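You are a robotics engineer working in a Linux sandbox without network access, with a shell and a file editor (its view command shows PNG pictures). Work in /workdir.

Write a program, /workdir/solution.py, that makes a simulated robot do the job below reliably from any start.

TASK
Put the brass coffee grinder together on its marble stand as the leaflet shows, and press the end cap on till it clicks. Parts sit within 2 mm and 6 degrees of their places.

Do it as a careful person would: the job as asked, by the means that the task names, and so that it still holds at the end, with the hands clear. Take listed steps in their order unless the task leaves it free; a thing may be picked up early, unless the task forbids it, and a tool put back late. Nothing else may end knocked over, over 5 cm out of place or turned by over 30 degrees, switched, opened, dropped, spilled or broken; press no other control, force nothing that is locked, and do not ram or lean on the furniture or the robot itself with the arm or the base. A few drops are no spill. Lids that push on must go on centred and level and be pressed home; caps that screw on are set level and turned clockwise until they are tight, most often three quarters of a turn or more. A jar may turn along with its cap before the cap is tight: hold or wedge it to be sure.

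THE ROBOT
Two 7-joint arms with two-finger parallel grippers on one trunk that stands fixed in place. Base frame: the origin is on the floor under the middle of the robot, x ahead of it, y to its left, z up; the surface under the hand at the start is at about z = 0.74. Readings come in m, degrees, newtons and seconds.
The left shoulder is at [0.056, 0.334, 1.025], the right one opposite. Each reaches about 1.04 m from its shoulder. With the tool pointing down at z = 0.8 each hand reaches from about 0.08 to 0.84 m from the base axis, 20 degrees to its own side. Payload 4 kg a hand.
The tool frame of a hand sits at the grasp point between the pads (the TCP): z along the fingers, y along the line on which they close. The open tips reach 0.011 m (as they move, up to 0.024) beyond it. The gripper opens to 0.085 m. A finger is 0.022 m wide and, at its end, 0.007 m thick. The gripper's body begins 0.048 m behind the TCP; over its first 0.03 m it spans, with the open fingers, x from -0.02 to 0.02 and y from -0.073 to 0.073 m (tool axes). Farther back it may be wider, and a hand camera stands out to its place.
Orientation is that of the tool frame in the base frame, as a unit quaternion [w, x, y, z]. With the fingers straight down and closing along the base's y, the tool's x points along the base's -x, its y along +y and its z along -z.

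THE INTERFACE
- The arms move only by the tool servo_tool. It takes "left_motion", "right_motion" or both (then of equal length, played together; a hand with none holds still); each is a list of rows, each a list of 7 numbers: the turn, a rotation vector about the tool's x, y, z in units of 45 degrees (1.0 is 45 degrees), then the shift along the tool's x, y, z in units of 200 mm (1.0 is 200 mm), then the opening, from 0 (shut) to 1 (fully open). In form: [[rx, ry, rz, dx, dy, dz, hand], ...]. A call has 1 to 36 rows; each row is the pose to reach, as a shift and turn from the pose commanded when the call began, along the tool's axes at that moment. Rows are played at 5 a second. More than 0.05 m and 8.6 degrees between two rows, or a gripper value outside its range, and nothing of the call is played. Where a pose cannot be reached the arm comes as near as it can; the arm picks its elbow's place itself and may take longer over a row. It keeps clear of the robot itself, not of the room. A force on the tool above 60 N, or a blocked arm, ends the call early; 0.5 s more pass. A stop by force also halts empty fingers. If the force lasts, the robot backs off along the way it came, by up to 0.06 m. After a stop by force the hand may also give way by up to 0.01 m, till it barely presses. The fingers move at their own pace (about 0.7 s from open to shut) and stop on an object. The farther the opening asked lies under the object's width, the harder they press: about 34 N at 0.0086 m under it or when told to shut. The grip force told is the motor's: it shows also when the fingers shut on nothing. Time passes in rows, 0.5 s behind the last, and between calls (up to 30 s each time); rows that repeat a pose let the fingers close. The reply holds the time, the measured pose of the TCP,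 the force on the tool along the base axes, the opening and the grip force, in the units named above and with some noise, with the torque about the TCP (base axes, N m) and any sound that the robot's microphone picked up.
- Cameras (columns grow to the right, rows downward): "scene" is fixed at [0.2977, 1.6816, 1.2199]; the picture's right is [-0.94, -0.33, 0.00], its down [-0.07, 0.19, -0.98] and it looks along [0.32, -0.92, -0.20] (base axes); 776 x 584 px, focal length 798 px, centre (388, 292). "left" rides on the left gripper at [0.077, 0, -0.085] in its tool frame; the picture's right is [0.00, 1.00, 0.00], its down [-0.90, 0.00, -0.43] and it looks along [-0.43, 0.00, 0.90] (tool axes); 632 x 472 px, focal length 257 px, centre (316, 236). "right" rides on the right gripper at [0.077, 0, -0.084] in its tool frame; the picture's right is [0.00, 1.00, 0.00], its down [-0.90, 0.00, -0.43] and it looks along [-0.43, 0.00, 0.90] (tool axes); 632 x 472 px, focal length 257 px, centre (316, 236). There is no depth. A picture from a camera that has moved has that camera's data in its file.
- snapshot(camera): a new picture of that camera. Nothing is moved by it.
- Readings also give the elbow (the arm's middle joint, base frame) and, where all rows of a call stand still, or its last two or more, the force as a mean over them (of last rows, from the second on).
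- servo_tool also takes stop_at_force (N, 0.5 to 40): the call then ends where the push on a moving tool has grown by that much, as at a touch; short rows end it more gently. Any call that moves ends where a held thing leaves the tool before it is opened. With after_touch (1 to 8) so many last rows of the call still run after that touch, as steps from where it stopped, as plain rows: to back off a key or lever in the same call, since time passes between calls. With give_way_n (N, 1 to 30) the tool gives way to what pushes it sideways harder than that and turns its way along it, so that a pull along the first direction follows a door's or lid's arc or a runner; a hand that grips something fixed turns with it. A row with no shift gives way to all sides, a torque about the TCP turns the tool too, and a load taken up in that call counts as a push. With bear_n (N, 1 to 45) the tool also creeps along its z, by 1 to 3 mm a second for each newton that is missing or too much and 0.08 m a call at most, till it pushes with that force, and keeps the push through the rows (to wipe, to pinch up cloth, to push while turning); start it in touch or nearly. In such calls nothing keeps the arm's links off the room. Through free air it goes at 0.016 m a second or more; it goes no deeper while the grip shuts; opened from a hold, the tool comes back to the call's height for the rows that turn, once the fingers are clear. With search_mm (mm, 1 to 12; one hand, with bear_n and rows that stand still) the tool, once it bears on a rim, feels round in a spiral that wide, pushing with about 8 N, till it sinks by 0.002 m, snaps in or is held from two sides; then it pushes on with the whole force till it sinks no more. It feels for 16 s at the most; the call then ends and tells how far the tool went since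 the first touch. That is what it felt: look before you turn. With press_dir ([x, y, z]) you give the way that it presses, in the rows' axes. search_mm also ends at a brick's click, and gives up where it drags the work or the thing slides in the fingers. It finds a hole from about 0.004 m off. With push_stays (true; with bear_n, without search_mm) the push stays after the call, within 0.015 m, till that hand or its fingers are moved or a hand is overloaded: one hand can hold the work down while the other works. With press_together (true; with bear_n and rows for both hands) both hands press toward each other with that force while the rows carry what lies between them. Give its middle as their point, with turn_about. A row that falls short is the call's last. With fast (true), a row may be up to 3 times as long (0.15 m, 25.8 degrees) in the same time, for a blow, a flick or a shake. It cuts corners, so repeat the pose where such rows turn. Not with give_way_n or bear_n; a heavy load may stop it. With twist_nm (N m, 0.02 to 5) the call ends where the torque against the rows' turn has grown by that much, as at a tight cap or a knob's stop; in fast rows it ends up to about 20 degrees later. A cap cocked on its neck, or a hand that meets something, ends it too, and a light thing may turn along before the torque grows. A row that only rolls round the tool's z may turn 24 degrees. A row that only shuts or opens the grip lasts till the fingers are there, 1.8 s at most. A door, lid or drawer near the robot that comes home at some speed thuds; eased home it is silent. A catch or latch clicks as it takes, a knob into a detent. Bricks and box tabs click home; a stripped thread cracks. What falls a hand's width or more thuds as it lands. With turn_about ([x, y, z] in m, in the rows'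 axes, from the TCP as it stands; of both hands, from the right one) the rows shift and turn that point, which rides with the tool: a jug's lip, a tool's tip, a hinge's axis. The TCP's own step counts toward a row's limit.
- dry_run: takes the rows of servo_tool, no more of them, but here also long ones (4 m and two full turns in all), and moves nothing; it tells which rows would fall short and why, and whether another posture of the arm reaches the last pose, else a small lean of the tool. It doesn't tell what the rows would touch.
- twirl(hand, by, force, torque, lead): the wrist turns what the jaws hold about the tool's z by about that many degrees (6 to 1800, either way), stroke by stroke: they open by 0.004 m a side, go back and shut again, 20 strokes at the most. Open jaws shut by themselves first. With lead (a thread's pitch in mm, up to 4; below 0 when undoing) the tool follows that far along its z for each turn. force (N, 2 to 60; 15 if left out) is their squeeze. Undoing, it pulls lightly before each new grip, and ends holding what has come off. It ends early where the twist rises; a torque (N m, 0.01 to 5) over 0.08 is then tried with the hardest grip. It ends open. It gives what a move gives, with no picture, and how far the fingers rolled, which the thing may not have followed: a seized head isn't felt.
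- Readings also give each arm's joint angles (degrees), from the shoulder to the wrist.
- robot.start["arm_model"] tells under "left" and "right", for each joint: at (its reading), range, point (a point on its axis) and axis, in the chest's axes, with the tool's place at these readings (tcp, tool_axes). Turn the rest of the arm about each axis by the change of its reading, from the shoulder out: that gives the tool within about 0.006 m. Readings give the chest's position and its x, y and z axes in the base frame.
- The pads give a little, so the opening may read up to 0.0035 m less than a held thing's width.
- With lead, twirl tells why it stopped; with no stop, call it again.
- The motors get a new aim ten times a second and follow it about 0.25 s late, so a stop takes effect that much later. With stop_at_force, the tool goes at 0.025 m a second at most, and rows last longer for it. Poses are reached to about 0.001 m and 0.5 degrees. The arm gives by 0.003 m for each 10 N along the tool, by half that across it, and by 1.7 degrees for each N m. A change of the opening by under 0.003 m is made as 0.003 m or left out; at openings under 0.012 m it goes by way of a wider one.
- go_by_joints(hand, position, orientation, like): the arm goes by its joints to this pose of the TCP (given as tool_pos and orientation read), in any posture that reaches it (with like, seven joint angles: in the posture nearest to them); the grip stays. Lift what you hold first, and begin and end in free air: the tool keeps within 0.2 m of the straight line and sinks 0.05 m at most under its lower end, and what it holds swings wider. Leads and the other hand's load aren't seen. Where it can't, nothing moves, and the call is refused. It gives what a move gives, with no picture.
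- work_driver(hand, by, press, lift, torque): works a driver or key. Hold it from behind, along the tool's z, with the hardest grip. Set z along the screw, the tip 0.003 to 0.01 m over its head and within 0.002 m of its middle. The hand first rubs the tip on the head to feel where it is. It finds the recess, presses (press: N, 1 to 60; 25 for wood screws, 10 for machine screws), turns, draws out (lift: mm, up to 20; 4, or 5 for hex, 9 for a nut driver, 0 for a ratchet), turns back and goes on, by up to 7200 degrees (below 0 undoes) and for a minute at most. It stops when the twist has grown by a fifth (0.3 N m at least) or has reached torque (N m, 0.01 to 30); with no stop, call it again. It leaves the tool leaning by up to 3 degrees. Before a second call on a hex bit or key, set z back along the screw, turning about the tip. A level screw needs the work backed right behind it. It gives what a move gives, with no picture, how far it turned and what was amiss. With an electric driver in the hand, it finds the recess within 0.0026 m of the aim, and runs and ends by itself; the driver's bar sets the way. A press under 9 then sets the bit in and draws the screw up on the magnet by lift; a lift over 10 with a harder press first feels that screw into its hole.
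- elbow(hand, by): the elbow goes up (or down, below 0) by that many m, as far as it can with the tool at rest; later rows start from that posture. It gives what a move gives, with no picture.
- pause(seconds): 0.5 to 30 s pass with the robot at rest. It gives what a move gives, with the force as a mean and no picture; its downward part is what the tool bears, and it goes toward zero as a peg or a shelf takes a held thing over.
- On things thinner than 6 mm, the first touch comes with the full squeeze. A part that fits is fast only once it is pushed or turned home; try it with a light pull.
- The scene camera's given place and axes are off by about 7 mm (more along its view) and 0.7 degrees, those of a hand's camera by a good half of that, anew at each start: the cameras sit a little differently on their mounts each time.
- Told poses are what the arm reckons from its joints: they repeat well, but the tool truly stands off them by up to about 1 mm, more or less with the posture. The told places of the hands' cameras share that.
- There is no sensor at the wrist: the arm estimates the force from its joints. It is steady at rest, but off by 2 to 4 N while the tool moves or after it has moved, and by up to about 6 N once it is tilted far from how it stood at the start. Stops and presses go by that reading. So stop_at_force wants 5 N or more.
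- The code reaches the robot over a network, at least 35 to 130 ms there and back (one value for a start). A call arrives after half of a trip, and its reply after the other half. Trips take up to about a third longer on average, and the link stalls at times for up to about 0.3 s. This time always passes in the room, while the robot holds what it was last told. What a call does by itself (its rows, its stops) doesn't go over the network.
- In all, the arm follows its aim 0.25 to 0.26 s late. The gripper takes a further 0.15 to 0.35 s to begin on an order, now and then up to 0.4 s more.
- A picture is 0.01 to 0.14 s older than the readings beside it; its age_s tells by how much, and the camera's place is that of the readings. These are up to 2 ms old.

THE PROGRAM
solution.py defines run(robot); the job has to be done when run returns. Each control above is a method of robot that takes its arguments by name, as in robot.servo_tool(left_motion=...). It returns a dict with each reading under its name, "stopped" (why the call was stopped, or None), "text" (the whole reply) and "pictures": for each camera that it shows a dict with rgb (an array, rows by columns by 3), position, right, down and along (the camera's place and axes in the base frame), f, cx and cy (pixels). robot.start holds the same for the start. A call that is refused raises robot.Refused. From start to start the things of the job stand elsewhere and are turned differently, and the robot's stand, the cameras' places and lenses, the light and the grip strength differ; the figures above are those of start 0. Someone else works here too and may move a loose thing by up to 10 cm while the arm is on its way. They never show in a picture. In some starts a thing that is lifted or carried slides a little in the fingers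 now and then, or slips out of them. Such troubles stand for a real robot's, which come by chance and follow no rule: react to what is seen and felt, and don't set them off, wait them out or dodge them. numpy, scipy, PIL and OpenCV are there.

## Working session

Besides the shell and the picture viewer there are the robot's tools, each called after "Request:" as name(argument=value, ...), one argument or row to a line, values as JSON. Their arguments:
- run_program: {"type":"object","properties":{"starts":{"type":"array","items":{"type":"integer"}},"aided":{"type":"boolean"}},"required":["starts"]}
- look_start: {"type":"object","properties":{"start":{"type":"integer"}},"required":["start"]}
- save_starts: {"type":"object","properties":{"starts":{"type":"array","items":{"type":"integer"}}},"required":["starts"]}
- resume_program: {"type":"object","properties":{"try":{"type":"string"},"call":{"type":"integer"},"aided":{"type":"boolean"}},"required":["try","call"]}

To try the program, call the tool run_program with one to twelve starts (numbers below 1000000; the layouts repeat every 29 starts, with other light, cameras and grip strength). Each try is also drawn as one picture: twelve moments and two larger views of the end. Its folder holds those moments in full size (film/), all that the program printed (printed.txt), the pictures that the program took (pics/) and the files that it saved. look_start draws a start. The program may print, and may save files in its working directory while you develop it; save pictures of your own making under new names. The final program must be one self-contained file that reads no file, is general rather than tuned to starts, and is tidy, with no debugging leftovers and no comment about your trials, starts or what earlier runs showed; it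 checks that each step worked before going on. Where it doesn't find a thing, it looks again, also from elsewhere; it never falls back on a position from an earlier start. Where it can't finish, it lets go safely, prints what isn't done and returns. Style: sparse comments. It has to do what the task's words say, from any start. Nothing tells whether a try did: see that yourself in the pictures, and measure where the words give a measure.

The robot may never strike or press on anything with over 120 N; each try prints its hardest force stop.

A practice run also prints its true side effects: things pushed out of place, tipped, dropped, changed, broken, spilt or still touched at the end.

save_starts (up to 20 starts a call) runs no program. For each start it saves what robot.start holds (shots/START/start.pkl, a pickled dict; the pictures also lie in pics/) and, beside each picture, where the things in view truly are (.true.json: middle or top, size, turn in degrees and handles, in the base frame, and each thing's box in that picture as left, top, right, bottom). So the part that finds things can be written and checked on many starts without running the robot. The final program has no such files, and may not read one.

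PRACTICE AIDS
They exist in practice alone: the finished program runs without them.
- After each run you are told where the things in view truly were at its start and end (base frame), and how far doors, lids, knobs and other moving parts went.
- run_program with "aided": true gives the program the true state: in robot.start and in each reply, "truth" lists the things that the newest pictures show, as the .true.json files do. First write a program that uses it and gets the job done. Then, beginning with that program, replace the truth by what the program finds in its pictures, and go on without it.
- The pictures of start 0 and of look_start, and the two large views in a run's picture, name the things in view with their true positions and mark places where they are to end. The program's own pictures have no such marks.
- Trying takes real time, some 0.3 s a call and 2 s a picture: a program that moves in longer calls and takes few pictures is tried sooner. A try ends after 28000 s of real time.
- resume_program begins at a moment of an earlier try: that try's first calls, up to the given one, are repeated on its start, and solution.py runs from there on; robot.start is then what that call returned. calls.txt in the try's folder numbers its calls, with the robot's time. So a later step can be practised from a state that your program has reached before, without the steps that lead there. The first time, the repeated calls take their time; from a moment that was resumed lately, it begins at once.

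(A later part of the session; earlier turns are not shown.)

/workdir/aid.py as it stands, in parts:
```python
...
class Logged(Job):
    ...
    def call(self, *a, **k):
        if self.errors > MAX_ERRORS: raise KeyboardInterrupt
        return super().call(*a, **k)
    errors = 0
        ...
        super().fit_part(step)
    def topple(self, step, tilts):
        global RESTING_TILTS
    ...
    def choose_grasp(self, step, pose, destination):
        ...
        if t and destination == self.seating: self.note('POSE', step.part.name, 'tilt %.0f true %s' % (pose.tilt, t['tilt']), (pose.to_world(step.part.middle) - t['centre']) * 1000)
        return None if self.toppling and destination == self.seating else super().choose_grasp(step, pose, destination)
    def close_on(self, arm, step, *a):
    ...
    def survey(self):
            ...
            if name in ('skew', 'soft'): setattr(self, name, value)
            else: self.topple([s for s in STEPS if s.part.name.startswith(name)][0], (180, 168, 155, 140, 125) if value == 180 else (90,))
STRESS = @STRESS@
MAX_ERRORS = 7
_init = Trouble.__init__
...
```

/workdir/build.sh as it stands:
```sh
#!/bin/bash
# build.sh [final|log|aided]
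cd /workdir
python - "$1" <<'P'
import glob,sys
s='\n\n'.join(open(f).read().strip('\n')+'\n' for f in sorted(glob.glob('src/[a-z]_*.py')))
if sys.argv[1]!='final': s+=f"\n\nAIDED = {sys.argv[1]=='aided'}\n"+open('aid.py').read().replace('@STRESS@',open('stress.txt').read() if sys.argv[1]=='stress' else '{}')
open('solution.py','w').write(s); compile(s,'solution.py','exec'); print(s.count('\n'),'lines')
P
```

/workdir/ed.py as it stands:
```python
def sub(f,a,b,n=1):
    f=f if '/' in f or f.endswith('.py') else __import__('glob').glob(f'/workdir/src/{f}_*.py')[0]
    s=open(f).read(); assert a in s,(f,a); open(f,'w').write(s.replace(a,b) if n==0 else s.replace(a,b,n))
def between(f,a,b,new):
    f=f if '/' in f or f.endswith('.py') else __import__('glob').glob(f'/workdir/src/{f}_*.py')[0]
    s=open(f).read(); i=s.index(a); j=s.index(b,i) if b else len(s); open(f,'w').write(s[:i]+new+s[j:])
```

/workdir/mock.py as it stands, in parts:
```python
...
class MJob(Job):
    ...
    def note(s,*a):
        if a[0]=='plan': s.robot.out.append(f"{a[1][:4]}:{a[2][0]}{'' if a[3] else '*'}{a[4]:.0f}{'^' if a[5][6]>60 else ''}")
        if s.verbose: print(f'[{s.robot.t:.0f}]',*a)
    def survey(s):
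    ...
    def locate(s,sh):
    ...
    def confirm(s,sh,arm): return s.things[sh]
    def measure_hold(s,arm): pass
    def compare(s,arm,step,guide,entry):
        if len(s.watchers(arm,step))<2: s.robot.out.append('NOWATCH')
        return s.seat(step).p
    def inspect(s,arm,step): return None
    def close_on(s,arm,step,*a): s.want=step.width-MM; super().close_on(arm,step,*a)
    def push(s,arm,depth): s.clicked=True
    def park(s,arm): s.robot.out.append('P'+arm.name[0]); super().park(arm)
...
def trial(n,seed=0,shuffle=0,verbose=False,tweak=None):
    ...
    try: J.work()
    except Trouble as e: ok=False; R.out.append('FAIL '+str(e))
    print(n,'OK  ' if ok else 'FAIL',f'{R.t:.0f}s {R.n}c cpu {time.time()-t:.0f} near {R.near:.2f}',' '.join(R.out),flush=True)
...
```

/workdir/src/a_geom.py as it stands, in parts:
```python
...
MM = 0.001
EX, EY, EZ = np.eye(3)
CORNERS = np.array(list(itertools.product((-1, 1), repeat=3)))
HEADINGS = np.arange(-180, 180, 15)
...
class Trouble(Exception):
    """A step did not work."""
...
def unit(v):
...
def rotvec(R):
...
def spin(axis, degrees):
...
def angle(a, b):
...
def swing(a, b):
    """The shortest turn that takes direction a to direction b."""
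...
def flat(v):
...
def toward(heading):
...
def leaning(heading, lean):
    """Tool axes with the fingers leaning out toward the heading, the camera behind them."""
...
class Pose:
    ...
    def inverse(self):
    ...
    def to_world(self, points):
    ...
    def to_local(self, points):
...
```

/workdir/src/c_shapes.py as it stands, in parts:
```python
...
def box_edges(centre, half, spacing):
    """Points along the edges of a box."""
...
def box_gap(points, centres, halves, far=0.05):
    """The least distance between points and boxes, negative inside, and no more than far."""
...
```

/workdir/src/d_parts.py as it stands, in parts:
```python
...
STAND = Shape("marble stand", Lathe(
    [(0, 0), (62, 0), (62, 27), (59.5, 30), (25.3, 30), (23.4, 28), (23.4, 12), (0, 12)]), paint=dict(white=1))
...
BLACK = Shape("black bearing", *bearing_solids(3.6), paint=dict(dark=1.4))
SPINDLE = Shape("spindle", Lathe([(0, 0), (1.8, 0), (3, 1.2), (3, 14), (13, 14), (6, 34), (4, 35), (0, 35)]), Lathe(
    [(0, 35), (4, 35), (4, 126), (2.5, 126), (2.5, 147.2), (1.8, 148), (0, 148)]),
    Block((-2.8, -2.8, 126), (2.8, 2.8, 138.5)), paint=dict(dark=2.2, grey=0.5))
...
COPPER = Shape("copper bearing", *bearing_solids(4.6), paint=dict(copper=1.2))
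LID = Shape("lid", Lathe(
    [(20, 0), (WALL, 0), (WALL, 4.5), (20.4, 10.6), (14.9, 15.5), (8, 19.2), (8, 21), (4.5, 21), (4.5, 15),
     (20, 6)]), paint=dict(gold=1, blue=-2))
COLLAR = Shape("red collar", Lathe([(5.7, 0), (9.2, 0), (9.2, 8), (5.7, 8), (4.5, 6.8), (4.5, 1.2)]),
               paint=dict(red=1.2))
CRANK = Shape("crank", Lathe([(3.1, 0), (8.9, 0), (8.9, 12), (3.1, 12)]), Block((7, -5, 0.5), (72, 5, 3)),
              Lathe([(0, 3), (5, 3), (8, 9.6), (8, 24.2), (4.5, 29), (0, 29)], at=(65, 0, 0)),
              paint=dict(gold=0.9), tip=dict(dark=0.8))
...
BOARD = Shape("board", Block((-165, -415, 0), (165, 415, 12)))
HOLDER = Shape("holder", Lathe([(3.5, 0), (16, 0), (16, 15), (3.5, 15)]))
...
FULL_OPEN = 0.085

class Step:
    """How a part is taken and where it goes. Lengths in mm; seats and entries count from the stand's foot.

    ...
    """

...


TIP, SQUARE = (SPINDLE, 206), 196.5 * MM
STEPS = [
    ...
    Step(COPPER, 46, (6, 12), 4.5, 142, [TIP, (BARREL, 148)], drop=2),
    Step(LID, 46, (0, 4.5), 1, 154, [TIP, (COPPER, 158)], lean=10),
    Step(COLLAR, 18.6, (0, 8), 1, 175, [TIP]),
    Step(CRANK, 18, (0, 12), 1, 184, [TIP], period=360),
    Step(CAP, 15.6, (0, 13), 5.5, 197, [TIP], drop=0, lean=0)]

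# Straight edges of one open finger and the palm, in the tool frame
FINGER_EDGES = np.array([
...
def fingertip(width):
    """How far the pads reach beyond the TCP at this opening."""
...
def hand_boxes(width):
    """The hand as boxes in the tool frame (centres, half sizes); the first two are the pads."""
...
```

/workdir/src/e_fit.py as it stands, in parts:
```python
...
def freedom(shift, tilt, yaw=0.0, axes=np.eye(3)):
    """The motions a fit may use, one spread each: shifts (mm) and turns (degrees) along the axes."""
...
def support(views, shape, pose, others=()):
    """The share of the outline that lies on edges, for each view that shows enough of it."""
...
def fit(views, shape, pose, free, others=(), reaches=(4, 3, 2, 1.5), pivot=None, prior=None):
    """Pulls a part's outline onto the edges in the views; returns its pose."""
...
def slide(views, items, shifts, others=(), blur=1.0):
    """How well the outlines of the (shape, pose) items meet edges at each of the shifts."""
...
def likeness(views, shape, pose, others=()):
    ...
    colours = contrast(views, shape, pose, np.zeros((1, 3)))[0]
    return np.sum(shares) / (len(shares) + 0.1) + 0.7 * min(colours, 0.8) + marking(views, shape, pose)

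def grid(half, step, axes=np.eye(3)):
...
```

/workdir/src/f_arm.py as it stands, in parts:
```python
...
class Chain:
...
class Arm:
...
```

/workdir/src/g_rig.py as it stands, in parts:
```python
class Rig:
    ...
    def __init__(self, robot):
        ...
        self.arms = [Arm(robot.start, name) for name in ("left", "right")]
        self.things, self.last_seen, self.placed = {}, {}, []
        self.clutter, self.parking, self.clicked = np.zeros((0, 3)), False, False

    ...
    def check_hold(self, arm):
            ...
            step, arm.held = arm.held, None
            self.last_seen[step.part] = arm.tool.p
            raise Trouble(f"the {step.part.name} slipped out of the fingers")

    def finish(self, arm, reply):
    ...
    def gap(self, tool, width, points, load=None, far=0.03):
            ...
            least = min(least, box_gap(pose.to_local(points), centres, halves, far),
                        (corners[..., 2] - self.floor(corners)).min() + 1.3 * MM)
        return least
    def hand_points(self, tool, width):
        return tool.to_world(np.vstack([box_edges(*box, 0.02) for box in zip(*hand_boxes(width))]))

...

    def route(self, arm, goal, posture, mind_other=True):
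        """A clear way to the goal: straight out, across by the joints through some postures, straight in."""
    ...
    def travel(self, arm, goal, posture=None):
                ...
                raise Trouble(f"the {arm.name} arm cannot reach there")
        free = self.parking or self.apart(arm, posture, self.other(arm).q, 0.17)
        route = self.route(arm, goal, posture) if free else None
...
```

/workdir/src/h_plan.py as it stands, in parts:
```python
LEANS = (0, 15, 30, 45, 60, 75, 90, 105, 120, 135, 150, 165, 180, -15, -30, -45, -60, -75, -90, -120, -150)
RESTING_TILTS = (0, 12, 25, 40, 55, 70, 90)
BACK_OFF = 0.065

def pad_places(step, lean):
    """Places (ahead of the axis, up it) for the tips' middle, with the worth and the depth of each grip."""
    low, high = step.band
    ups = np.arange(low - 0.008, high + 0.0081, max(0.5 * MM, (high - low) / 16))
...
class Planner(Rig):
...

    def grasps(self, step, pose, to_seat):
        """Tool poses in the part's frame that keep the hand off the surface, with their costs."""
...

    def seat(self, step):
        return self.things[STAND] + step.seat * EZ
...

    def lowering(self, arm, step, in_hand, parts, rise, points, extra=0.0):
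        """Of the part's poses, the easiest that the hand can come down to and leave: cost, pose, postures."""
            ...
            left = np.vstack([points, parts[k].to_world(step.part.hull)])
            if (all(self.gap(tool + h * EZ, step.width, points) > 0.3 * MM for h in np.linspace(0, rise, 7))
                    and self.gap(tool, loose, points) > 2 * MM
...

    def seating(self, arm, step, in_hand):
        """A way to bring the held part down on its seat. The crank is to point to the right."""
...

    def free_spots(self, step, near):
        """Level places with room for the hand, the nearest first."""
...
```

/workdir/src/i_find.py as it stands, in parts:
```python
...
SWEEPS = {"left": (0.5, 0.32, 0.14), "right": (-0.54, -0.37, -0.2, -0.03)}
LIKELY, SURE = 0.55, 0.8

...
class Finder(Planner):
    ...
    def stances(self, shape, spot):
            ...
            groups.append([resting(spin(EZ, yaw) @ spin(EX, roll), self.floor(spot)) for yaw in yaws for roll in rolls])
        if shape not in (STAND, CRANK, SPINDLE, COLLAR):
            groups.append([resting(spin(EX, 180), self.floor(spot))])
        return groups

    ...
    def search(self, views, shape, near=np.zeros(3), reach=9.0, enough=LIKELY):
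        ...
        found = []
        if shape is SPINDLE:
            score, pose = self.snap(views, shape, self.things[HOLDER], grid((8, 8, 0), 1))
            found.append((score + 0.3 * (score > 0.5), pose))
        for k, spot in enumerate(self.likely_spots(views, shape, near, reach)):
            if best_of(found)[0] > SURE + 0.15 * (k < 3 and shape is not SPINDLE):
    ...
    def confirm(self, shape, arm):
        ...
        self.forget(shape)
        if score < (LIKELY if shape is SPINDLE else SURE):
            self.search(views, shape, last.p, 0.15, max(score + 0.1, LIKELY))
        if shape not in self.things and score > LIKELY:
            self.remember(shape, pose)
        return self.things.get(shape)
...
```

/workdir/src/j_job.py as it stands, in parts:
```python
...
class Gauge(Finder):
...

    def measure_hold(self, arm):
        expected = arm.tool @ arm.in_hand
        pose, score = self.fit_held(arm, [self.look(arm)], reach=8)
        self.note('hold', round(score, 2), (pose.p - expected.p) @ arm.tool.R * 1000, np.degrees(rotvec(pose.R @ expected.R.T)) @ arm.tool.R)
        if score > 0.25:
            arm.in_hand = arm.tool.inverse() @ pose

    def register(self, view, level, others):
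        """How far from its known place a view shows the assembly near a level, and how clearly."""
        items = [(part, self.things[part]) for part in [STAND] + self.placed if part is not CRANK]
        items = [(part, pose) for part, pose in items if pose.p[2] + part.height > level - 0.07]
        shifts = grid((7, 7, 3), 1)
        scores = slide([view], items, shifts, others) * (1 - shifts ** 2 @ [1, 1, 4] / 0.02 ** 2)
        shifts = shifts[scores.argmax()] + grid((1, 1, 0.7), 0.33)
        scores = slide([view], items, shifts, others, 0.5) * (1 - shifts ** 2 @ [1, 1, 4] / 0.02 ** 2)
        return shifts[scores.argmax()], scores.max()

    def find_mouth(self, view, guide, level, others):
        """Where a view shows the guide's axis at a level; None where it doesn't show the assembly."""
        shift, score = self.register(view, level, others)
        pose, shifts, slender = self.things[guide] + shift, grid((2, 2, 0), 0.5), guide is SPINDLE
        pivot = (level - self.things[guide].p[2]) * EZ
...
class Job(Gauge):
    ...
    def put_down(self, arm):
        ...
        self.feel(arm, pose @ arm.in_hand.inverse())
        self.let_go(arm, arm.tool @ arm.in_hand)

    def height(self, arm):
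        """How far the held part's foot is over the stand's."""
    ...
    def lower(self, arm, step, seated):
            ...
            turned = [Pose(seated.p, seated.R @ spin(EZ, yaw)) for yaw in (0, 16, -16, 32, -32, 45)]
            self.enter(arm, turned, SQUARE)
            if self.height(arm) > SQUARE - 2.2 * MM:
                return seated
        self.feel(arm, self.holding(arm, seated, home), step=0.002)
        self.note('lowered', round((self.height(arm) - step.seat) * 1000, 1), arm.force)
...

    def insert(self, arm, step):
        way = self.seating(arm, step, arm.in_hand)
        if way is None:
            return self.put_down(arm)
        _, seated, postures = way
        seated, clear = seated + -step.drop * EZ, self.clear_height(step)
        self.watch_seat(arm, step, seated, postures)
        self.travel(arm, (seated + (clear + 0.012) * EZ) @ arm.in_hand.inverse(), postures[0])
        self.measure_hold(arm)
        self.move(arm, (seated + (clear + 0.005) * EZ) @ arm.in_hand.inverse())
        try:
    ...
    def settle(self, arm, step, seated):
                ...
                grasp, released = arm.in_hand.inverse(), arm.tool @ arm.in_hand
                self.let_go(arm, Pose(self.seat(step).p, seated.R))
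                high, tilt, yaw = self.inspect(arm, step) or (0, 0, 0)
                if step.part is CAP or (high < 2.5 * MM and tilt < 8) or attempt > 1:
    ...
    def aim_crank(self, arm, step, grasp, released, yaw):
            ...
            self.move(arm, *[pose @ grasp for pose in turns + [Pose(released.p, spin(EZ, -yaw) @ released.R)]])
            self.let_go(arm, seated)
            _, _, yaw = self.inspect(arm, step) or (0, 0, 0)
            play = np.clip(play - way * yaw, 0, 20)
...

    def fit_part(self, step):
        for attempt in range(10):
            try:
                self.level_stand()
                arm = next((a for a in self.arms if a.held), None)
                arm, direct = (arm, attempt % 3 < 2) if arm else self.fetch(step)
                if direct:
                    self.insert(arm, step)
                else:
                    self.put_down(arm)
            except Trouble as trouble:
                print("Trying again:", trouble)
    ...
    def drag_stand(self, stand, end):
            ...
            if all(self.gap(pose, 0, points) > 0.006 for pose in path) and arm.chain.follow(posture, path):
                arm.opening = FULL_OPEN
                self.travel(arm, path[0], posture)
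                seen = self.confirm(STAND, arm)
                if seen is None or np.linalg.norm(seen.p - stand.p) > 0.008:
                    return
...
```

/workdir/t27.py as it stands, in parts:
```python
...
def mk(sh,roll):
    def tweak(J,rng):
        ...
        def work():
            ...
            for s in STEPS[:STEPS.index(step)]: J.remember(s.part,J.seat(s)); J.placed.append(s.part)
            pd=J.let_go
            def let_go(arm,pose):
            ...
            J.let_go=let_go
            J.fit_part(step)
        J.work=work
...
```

```bash
cd /workdir; cat > e1.py <<'P'
from ed import *
between('d','class Step:','TIP, SQUARE','''class Grip:
    """A place to hold a part by, in mm: its width over a band of heights, on an axis at x.

    period: after how many degrees the part looks the same; 0 for a round one.
    """

    def __init__(self, part, width, band, x=0, period=0):
        self.part, self.period = part, period
        self.width, self.band, self.at = width * MM, np.array(band) * MM, x * MM * EX
        self.wide = min(FULL_OPEN, self.width + 0.026)


class Step(Grip):
    """How a part is held on its way and where it goes. Seats and entries count from the stand's foot.

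    lowest: how far down the part the pads may reach; guides: what it slides on or into, each with the
    height at which its foot enters; drop: how far over its seat it is let go; lean: the best for the hand.
    """

    def __init__(self, part, width, band, lowest, seat, guides, drop=0.5, period=0, lean=30):
        super().__init__(part, width, band, period=period)
        self.lowest, self.seat, self.drop, self.lean = lowest * MM, seat * MM, drop * MM, lean
        self.guides = [(guide, entry * MM) for guide, entry in guides]


''')
sub('d','196.5 * MM','194 * MM')
sub('d','Step(LID, 46, (0, 4.5), 1, 154, [TIP, (COPPER, 158)], lean=10)','Step(LID, 46, (0, 4.5), -0.1, 154, [TIP, (COPPER, 158)], lean=0)')
sub('d','''drop=0, lean=0)]
''','''drop=0, lean=0)]
SPARE_GRIPS = {SPINDLE: Grip(SPINDLE, 8, (38, 58)), CRANK: Grip(CRANK, 16, (10, 24), x=65, period=360)}
''')
sub('g','+ 1.3 * MM)','+ 3 * MM)')
sub('g','box_edges(*box, 0.02)','box_edges(*box, 0.01)')
sub('g','''    def route(self, arm''','''    def make_room(self, arm, *tools):
        """Takes the other hand away if it is near any of these poses."""
        other = self.other(arm)
        points = self.hand_points(other.tool, other.width)
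        width = arm.width if arm.held else arm.opening
        if not self.parking and any(box_gap(tool.to_local(points), *hand_boxes(width)) < 0.015 for tool in tools):
            self.park(other)

    def route(self, arm''')
sub('g','''        free = self.parking or self.apart''','''        self.make_room(arm, goal)
        free = self.parking or self.apart''')
sub('g','''        self.things, self.last_seen, self.placed = {}, {}, []
''','''        self.things, self.last_seen, self.placed, self.dropped, self.tried = {}, {}, [], set(), []
''')
sub('g','''            self.last_seen[step.part] = arm.tool.p
''','''            self.last_seen[step.part] = arm.tool.p
            self.dropped.add(step.part)
''')
between('h','RESTING_TILTS =','def pad_places','''RESTING_TILTS = (0, 15, 30, 45, 90, 180)
BACK_OFF = 0.065
ALOFT = Pose([0.52, 0, 1.1])


''')
between('h','    def grasps(','    def seat(self','''    def grasps(self, grip, pose, to_seat):
        """Tool poses in the part's frame that keep the hand off the surface, with costs and keys to their kind."""
        centres, halves = hand_boxes(grip.width)
        halves[4:] += 3 * MM
        corners = (centres[:, None] + halves[:, None] * CORNERS).reshape(-1, 3) - fingertip(grip.width) * EZ
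        out = []
        for lean in LEANS:
            places, worth, lowest = pad_places(grip, lean)
            if to_seat:
                places, worth, lowest = (values[lowest >= grip.lowest] for values in (places, worth, lowest))
            for heading in HEADINGS:
                R = leaning(heading, lean)
                if (pose.R @ R)[2, 2] > -0.2:
                    continue
                tips = grip.at + places[:, :1] * toward(heading) + places[:, 1:] * EZ
                hand = corners @ (pose.R @ R).T
                hand = pose.to_world(tips)[:, None] + hand[hand[:, 2] < hand[:, 2].min() + 0.013]
                over_arm = grip.part is CRANK and abs(R[0, 1]) > 0.3
                free = np.flatnonzero(((hand[..., 2] - self.floor(hand)).min(1) > -0.2 * MM)
                                      & (lowest > (4.5 * MM if over_arm else -1)))
                if len(free):
                    k = free[0]
                    cost = 3 * (1.2 - worth[k]) + (abs(lean - grip.lean) / 45 + (lean < 0) if to_seat else 0)
                    key = lean, tuple(places[k].round(4)), heading % grip.period if grip.period else 0
                    out.append((cost, Pose(tips[k] - fingertip(grip.width) * R[:, 2], R), key))
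        return out

    def can_take(self, grip, pose, grasp, points):
        tool, own = pose @ grasp, grasp.to_local(grip.part.hull)
        centres, halves = hand_boxes(grip.width)
        if box_gap(own, centres[4:], halves[4:]) < 3 * MM or box_gap(own, centres[:4], halves[:4]) < -0.6 * MM:
            return False
        if self.gap(tool, grip.width, points) < 2.5 * MM:
            return False
        points = np.vstack([points, pose.to_world(grip.part.hull)])
        return all(self.gap(tool + -back * tool.axis, grip.wide, points) > 2.5 * MM + back / 8
                   for back in np.linspace(0, BACK_OFF, 4))

    def choose_grasp(self, grip, pose, destination):
        """The best hand, grasp and posture for which destination(arm, grip, part in hand) finds a way."""
        grasps = self.grasps(grip, pose, destination == self.seating)
        if not grasps:
            return None
        tools, options = [pose @ grasp for _, grasp, _ in grasps], []
        for arm in self.arms:
            postures, strain = arm.solve(tools)
            for earlier in [R for hand, R in self.tried if hand is arm]:
                strain += [np.trace(earlier.T @ tool.R) > 2.7 for tool in tools]
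            options += [(strain[k] + grasps[k][0], k, arm, postures[k]) for k in np.flatnonzero(np.isfinite(strain))]
        points, takeable, ways, best, least = self.obstacles(grip.part), {}, {}, None, np.inf
        for cost, k, arm, posture in sorted(options, key=lambda option: option[0]):
            if cost + 0.2 > least:
                break
            _, grasp, key = grasps[k]
            if k not in takeable:
                takeable[k] = self.can_take(grip, pose, grasp, points)
            if not takeable[k]:
                continue
            if (arm, key) not in ways:
                ways[arm, key] = destination(arm, grip, grasp.inverse())
            way = ways[arm, key]
            if way and cost + way[0] < least:
                near = tools[k] + -BACK_OFF * tools[k].axis
                postures = arm.chain.follow(posture, [near, tools[k] + 0.04 * EZ])
                if postures:
                    best, least = (arm, grip, grasp, near, postures[0]), cost + way[0]
        return best

    def plan_grasp(self, step, pose):
        """A grasp that will do for the seat; else one to hand the part over with, or to lay it elsewhere."""
        plan = self.choose_grasp(step, pose, self.seating)
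        if plan is None:
            passing = functools.partial(self.passing, step, self.takeovers(step))
            plan = self.choose_grasp(SPARE_GRIPS.get(step.part, step), pose, passing)
        if plan is None:
            plan = self.choose_grasp(step, pose, functools.partial(self.resting, self.free_spots(step, pose.p)[:24:8]))
        if plan is None:
            raise Trouble(f"the {step.part.name} cannot be gripped where it lies")
        return plan

''')
sub('h','self.gap(tool + h * EZ, step.width, points) > 0.3 * MM','self.gap(tool + h * EZ, step.width, points) > -0.4 * MM')
sub('h','def pad_places(step, lean)','def pad_places(grip, lean)'); sub('h','low, high = step.band','low, high = grip.band')
between('h','    def free_spots(',None,'''    def takeovers(self, step):
        """The grasps of a part in the air that would do for its seat, with cost and hand, the best first."""
        ways, out = {}, []
        for (cost, grasp, key), arm in itertools.product(self.grasps(step, ALOFT, True), self.arms):
            if (arm, key) not in ways:
                ways[arm, key] = self.seating(arm, step, grasp.inverse())
            if ways[arm, key]:
                out.append((cost + ways[arm, key][0], arm, grasp))
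        return sorted(out, key=lambda option: option[0])

    def passing(self, step, takeovers, giver, grip, in_hand):
        """A way to hand the part over: cost, the taker's grasp, the part's pose and both postures."""
        held, taker = in_hand.inverse(), self.other(giver)
        points = np.vstack([self.hand_points(ALOFT @ held, width) for width in (grip.width, grip.wide)])
        options = ((cost, grasp) for cost, arm, grasp in takeovers if arm is taker
                   and angle(grasp.axis, held.axis) > 105 and self.can_take(step, ALOFT, grasp, points))
        for cost, grasp in itertools.islice(options, 6):
            level = swing(grasp.axis - held.axis, giver.side * EY)
            parts = [Pose(ALOFT.p - R @ step.part.middle, R) for R in spin(EY, HEADINGS) @ level]
            (giving, strain), (taking, more) = giver.solve([part @ held for part in parts]), taker.solve(
                [part @ (grasp + -2 * BACK_OFF * grasp.axis) for part in parts])
            for k in np.argsort(strain + more)[:np.isfinite(strain + more).sum()]:
                if (taker.chain.follow(taking[k], [parts[k] @ grasp])
                        and giver.chain.follow(giving[k], [parts[k] @ (held + -2 * BACK_OFF * held.axis)])):
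                    return (cost + strain[k] + more[k]) / 4, grasp, parts[k], giving[k], taking[k]
        return None

    def free_spots(self, grip, near):
        """Level places with room for the hand, the nearest first."""
        spots = np.array([[x, y, 0] for x in np.arange(0.44, 0.76, 0.02) for y in np.arange(-0.44, 0.45, 0.02)])
        spots[:, 2] = self.floor(spots)
        reach = grip.part.reach + 0.015
        level = np.all([self.floor(spots + reach * toward(h)) == spots[:, 2] for h in range(0, 360, 45)], 0)
        points = self.obstacles(grip.part, BOARD)[::5, :2]
        room = np.array([np.linalg.norm(points - spot[:2], axis=1).min() for spot in spots])
        cost = np.linalg.norm(flat(spots - near), axis=1) + 6 * np.maximum(0, 0.11 - room) + abs(spots[:, 0] - 0.58)
        usable = level & (room > reach + 0.01)
        return spots[usable][np.argsort(cost[usable])]

    def resting(self, spots, arm, grip, in_hand):
        """A way to put the held part down on a free spot, as nearly upright as the hand allows."""
        closing, points = unit(flat(in_hand.R[1])), self.obstacles(grip.part)
        for k, tilt in enumerate((94,) if grip.part is SPINDLE else RESTING_TILTS):
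            for spot in spots:
                parts = []
                for R in spin(closing, [tilt, -tilt] if tilt % 180 else [tilt]):
                    rise = (0.5 * MM - (grip.part.hull @ R[2]).min()) * EZ
                    if (R @ in_hand.R.T)[2, 2] < -0.15:
                        parts += [Pose(spot + rise - flat(S @ grip.part.middle), S) for S in spin(EZ, HEADINGS) @ R]
                way = parts and self.lowering(arm, grip, in_hand, parts, 0.04, points, 1.8 * k)
                if way:
                    return way
        return None
''')
s=open('src/h_plan.py').read(); i=s.index('    def lowering('); j=s.index('    def seating(')
open('src/h_plan.py','w').write(s[:i]+s[i:j].replace('step','grip')+s[j:])
# finder: spindle
sub('i','''        if shape is SPINDLE:
            score, pose = self.snap(views, shape, self.things[HOLDER], grid((8, 8, 0), 1))
            found.append((score + 0.3 * (score > 0.5), pose))
''','''        if shape is SPINDLE and shape not in self.dropped:
            score, pose = self.snap(views, shape, self.things[HOLDER], grid((8, 8, 0), 1))
            found.append((score + 0.6 * (score > FAINT), pose))
''')
sub('i','LIKELY, SURE = 0.55, 0.8','FAINT, LIKELY, SURE = 0.22, 0.55, 0.8')
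sub('i','''        if score < (LIKELY if shape is SPINDLE else SURE):
            self.search(views, shape, last.p, 0.15, max(score + 0.1, LIKELY))
        if shape not in self.things and score > LIKELY:
''','''        score += 0.35 * (shape is SPINDLE)
        if score < SURE:
            self.search(views, shape, last.p, 0.15, max(score + 0.1, LIKELY))
        if shape not in self.things and score > LIKELY:
''')
sub('e','0.7 * min(colours, 0.8)','0.7 * np.clip(colours, -1 + (shape is SPINDLE), 0.8)')
between('j','    def close_on(','    def height(','''    def close_on(self, arm, grip, grasp, pose):
        tool = pose @ grasp
        self.move(arm, tool + -0.022 * tool.axis)
        left = self.feel(arm, tool, force=8, step=0.005)
        if left < 3 * MM:
            self.grip(arm, 0)
        if left >= 3 * MM or abs(arm.width - grip.width + MM) > 3.5 * MM:
            self.note('grasp', left, arm.width)
            self.grip(arm, grip.wide)
            self.move(arm, arm.tool + -BACK_OFF * arm.tool.axis)
            raise Trouble(f"the fingers did not close on the {grip.part.name}")
        arm.held, arm.in_hand = grip, arm.tool.inverse() @ pose
        arm.in_hand.p[1] -= arm.in_hand.to_world(grip.at + grip.band.mean() * EZ)[1]
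        self.forget(grip.part)

    def let_go(self, arm, way=BACK_OFF):
        grip, arm.held = arm.held, None
        self.grip(arm, grip.width + 0.014)
        self.move(arm, arm.tool + -way * arm.tool.axis, step=0.02)

    def fetch(self, step):
        """Picks the part up; returns the hand."""
        for _ in range(5):
            pose = self.locate(step.part)
            arm, grip, grasp, near, posture = self.plan_grasp(step, pose)
            self.note('plan', step.part.name, arm.name, grip is step, round(angle(grasp.axis, -EZ)), posture.round())
            self.tried.append((arm, near.R))
            arm.opening = grip.wide
            self.make_room(arm, near, pose @ grasp, pose @ grasp + 0.04 * EZ)
            self.travel(arm, near, posture)
            seen = self.confirm(step.part, arm)
            if seen and np.linalg.norm(seen.p - pose.p) < 0.008 and angle(seen.axis, pose.axis) < 8:
                if step.part is not CRANK:
                    seen = Pose(seen.p, swing(pose.axis, seen.axis) @ pose.R)
                self.close_on(arm, grip, grasp, seen)
                self.move(arm, arm.tool + 0.04 * EZ, step=0.015)
                view = self.measure_hold(arm)
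                if step.part in (BLACK, COPPER):
                    self.tell_bearing_side(arm, view)
                return arm
        raise Trouble(f"the {step.part.name} is never where it was last seen")

    def hand_over(self, giver, step):
        """Passes the part to the other hand in a grasp that will do for the seat; returns that hand, or None."""
        way, taker = self.passing(step, self.takeovers(step), giver, giver.held, giver.in_hand), self.other(giver)
        if way is None:
            return None
        _, grasp, pose, giving, taking = way
        self.note('handover', giver.name, round(angle(grasp.axis, -EZ)), giving.round(), taking.round())
        taker.opening = step.wide
        self.travel(giver, pose @ giver.in_hand.inverse(), giving)
        self.measure_hold(giver)
        self.travel(taker, pose @ (grasp + -2 * BACK_OFF * grasp.axis), taking)
        self.move(taker, giver.tool @ giver.in_hand @ (grasp + -0.04 * grasp.axis))
        self.check_hold(giver)
        pose, score = self.fit_held(giver, [self.look(taker)], reach=4)
        self.note('offered', round(score, 2), (pose.p - (giver.tool @ giver.in_hand).p) * 1000)
        self.close_on(taker, step, grasp, pose if score > 0.25 else giver.tool @ giver.in_hand)
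        self.let_go(giver, 2 * BACK_OFF)
        self.check_hold(taker)
        self.measure_hold(taker)
        return taker

    def put_down(self, arm):
        grip = arm.held
        way = self.resting(self.free_spots(grip, arm.tool.p)[:60:6], arm, grip, arm.in_hand)
        if way is None:
            raise Trouble(f"there is no place to put the {grip.part.name} down")
        _, pose, postures = way
        self.make_room(arm, pose @ arm.in_hand.inverse())
        self.travel(arm, (pose + 0.04 * EZ) @ arm.in_hand.inverse(), postures[0])
        self.measure_hold(arm)
        self.feel(arm, pose @ arm.in_hand.inverse())
        self.remember(grip.part, arm.tool @ arm.in_hand)
        self.dropped.add(grip.part)
        self.let_go(arm)

''')
between('j','    def measure_hold(','    def register(','''    def measure_hold(self, arm):
        expected, view = arm.tool @ arm.in_hand, self.look(arm)
        pose, score = self.fit_held(arm, [view], reach=8)
        self.note('hold', round(score, 2), (pose.p - expected.p) @ arm.tool.R * 1000, np.degrees(rotvec(pose.R @ expected.R.T)) @ arm.tool.R)
        if score > 0.25:
            arm.in_hand = arm.tool.inverse() @ pose
        return view

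    def tell_bearing_side(self, arm, view):
        """A bearing's two sides differ but little; one that has fallen may lie on either."""
        part, shifts, options = arm.held.part, grid((2, 2, 1), 0.5), []
        for side in (Pose(), Pose(part.height * EZ, spin(EX, 180))):
            pose = arm.tool @ arm.in_hand @ side
            pose = pose + shifts[slide([view], [(part, pose)], shifts).argmax()]
            pose = fit([view], part, pose, freedom(1, 2), reaches=(2, 1.5, 1.5))
            bias = (0.005 if part in self.dropped else 0.06) * (pose.tilt < 90)
            options.append((sum(support([view], part, pose)) + bias, side))
        self.note('side', [round(float(score), 3) for score, _ in options])
        arm.in_hand = arm.in_hand @ best_of(options)[1]

''')
sub('j','''            self.enter(arm, turned, SQUARE)
            if self.height(arm) > SQUARE - 2.2 * MM:
                return seated
''','''            self.enter(arm, turned, SQUARE)
''')
between('j','    def insert(self','        self.watch_seat(','''    def insert(self, arm, step):
        way = arm.held is step and self.seating(arm, step, arm.in_hand)
        if not way:
            taker = self.hand_over(arm, step)
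            way, arm = taker and self.seating(taker, step, taker.in_hand), taker or arm
        if not way:
            return self.put_down(arm)
        _, seated, postures = way
        seated, clear = seated + -step.drop * EZ, self.clear_height(step)
''')
sub('j','''        self.travel(arm, (seated + (clear + 0.012)''','''        self.make_room(arm, *[(seated + rise * EZ) @ arm.in_hand.inverse() for rise in (0, clear / 2)])
        self.travel(arm, (seated + (clear + 0.012)''')
sub('j','''                self.let_go(arm, Pose(self.seat(step).p, seated.R))
''','''                self.remember(step.part, Pose(self.seat(step).p, seated.R))
                self.let_go(arm)
''')
sub('j','''            self.let_go(arm, seated)
''','''            self.remember(CRANK, seated)
            self.let_go(arm)
''')
sub('j','''                self.let_go(arm, arm.tool @ arm.in_hand)
''','''                self.let_go(arm)
''')
between('j','    def fit_part(self','            except Trouble as','''    def fit_part(self, step):
        self.tried = []
        for attempt in range(12):
            try:
                self.level_stand()
                arm = next((a for a in self.arms if a.held), None)
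                if arm and attempt % 3 == 2:
                    self.put_down(arm)
                else:
                    self.insert(arm or self.fetch(step), step)
''')
sub('j','''                arm.opening = FULL_OPEN
                self.travel(arm, path[0], posture)
''','''                arm.opening = FULL_OPEN
                self.make_room(arm, *path)
                self.travel(arm, path[0], posture)
''')
sub('mock.py','def measure_hold(s,arm): pass','''def measure_hold(s,arm): pass
    def tell_bearing_side(s,*a): pass
    def look(s,arm): return None
    def fit_held(s,arm,*a,**k): return arm.tool@arm.in_hand,1''')
sub('mock.py',"        if s.verbose:","        if a[0]=='handover': s.robot.out.append(f'H{a[2]}')\n        if s.verbose:")
between('t27.py','            pd=J.let_go','            J.fit_part','''            pd=J.put_down
            def put_down(arm):
                pd(arm); pose=J.things[sh]; t=pose.tilt; J.robot.out.append('t%.0f'%t)
                if 3<t<75: J.things[sh]=Pose([*pose.p[:2],J.floor(pose.p)],swing(pose.axis,EZ)@pose.R)
            J.put_down=put_down
''')
P
python e1.py; export OMP_NUM_THREADS=1; (python t27.py black:180 copper:180 lid:180 burr:180 barrel:180 | grep -v Trying > m1.txt & python t27.py spindle:94 crank:90 crank:195 cup:180 | grep -v Trying > m2.txt; wait); cat m1.txt m2.txt | sed 's/near 0.[0-9]* Pl Pr//' | cut -c1-110
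```

```text
== black 180
1 OK   73s 30c cpu 5  blac:r180 H30
5 OK   89s 32c cpu 5  blac:r180 H30
15 OK   88s 34c cpu 5  blac:r180 H30
18 OK   88s 32c cpu 5  blac:r180 H30
20 OK   83s 31c cpu 5  blac:r180 H30
23 OK   85s 28c cpu 4  blac:l135^ H30
== copper 180
1 OK   80s 33c cpu 4  copp:l150 H30 Pr
5 OK   86s 34c cpu 5  copp:l165 H30
15 OK   92s 33c cpu 4  copp:l180 H30
18 OK   93s 32c cpu 5  copp:l180 H30 Pr
20 OK   90s 36c cpu 6  copp:l150 H30
23 OK   96s 36c cpu 5  copp:l180 H30
== lid 180
1 OK   78s 34c cpu 6  lid:r180 H15
5 OK   86s 32c cpu 5  lid:r165 H0 Pl
15 OK   92s 34c cpu 6  lid:r165 H0
18 OK   88s 33c cpu 5  lid:r180 H15
20 OK   86s 33c cpu 5  lid:r180 H0
23 OK   82s 31c cpu 5  lid:r165 H0
== burr 180
1 OK   77s 31c cpu 6  burr:l165 H45 Pr
5 OK   89s 28c cpu 6  burr:l165 H45
15 OK   87s 27c cpu 6  burr:l165 H45
18 OK   86s 27c cpu 5  burr:l165 H45
20 OK   83s 29c cpu 6  burr:l180 H45
23 OK   94s 32c cpu 6  burr:l150 H45
== barrel 180
1 OK   89s 32c cpu 6  barr:l120 H60
5 OK   97s 34c cpu 5  barr:r120 H60 Pl
15 OK   88s 32c cpu 5  barr:r120 H60
18 OK   87s 32c cpu 6  barr:r120 H60
20 OK   92s 32c cpu 6  barr:r120 H60
23 OK   89s 32c cpu 5  barr:r120 H60
== spindle 94
1 OK   66s 20c cpu 2  spin:r90^
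5 OK   58s 19c cpu 1  spin:r75
15 OK   93s 33c cpu 8  spin:l*120 H60
18 OK   84s 29c cpu 8  spin:r*120 H60
20 OK   86s 30c cpu 8  spin:r*120 H60
23 OK   71s 18c cpu 2  spin:r75^
== crank 90
1 OK   75s 30c cpu 18  cran:l*90 H30
5 OK   85s 30c cpu 18  cran:l*90 H30
15 OK   84s 30c cpu 17  cran:l*75 H60
18 OK   84s 32c cpu 20  cran:l75 t30 cran:l15
20 OK   87s 34c cpu 18  cran:l*90 H30
23 OK   88s 30c cpu 18  cran:l*90 H30
== crank 195
1 OK   82s 30c cpu 17  cran:l*165 H30 Pr
5 OK   92s 37c cpu 20  cran:l*150 H30
15 OK   94s 35c cpu 18  cran:l*150 H30
18 OK   91s 33c cpu 18  cran:l*180 H30 Pr
20 OK   91s 32c cpu 19  cran:l*150 H30 Pr
23 OK   91s 34c cpu 19  cran:l*150 H30
== cup 180
1 OK   87s 29c cpu 4  cup:l120^ H30
5 OK   95s 32c cpu 4  cup:r120 H30
15 OK   111s 42c cpu 5  drag8 cup:l120 H30
18 OK   93s 33c cpu 5  cup:l120 H30
20 OK   89s 33c cpu 5  cup:l120 H30
23 OK   85s 30c cpu 5  cup:l120 H30
```

```bash
cd /workdir; cat > e1.py <<'P'
from ed import *
sub('i','''        if shape not in (STAND, CRANK, SPINDLE, COLLAR):
            groups.append([resting(spin(EX, 180), self.floor(spot))])
''','''        if shape not in (STAND, SPINDLE, COLLAR):
            over = spin(EY, -14 * (shape is CRANK)) @ spin(EX, 180)
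            groups.append([resting(R @ over, self.floor(spot)) for R in upright])
''')
between('aid.py','    def topple(','    def choose_grasp','''    def topple(self, step, tilt):
        global RESTING_TILTS
        keep, RESTING_TILTS = RESTING_TILTS, (tilt,)
        self.note('===== topple', step.part.name)
        for _ in range(3):
            try:
                arm = next((a for a in self.arms if a.held), None) or self.fetch(step)
                if tilt == 180 and angle(arm.in_hand.axis, -EZ) < 90:
                    self.toppling = True
                    arm = self.hand_over(arm, SPARE_GRIPS.get(step.part, step)) or arm
                self.toppling = False
                self.put_down(arm); break
            except Trouble: self.toppling = False
        RESTING_TILTS = keep
        self.forget(step.part); self.tried = []
    toppling = False; skew = 0; soft = False
    def takeovers(self, step):
        if not self.toppling: return super().takeovers(step)
        G = self.grasps(step, Pose(ALOFT.p, spin(EX, 180)), False)
        return sorted([(c + abs(angle(g.axis, EZ) - 20) / 30 + 5 * (k[0] < 0), a, g) for c, g, k in G for a in self.arms], key=lambda o: o[0])
''')
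sub('aid.py','return None if self.toppling and destination == self.seating else super()','return super()')
sub('aid.py','(180, 168, 155, 140, 125) if value == 180 else (90,))','value)')
sub('aid.py','MAX_ERRORS = 7','MAX_ERRORS = 9')
P
python e1.py; python - <<'P'
from tab import truth
plan={1:dict(black=180,lid=180,skew=40),5:dict(soft=1),15:dict(burr=180,barrel=180,skew=-18),18:dict(crank=180,end=60,copper=180),20:dict(copper=180,red=75,spindle=90),23:dict(cup=180,spindle=90),0:{},7:{}}
S={tuple(truth(n)['grinder cup']['centre'][:2]):v for n,v in plan.items()}
print(S); open('stress.txt','w').write(repr(S))
P
./build.sh stress; export OMP_NUM_THREADS=1; python mock.py 0 0 0 7 1 3
```

```text
{(0.563, 0.083): {'black': 180, 'lid': 180, 'skew': 40}, (0.531, 0.165): {'soft': 1}, (0.541, 0.161): {'burr': 180, 'barrel': 180, 'skew': -18}, (0.665, 0.26): {'crank': 180, 'end': 60, 'copper': 180}, (0.532, 0.252): {'copper': 180, 'red': 75, 'spindle': 90}, (0.529, 0.409): {'cup': 180, 'spindle': 90}, (0.729, 0.416): {}, (0.622, 0.34): {}}
2013 lines
0 OK   334s 183c cpu 13 near 0.19 Pl Pr drag-37 cup:l30 blac:r0 spin:l60 burr:l45 barr:l60 Pr Pl copp:l30 lid:l0 red :l0 cran:l0 end :r0 Pl
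7 OK   375s 193c cpu 31 near 0.17 Pl Pr cup:l30 blac:r0 spin:l60 Pl burr:l45 barr:r45 copp:l30 lid:r0 red :l45 Pr cran:l*90 H30 end :r0
1 OK   321s 177c cpu 13 near 0.19 Pl Pr cup:l30 blac:r30 spin:r60 burr:l45 barr:l60 copp:l30 lid:r0 red :l30 cran:l15 end :r0 Pl
3 OK   347s 187c cpu 14 near 0.19 Pl Pr drag34 cup:l30 blac:r30 spin:r60 burr:l45 barr:r60 copp:l30 lid:r0 red :l30 cran:l0^ end :r0
```

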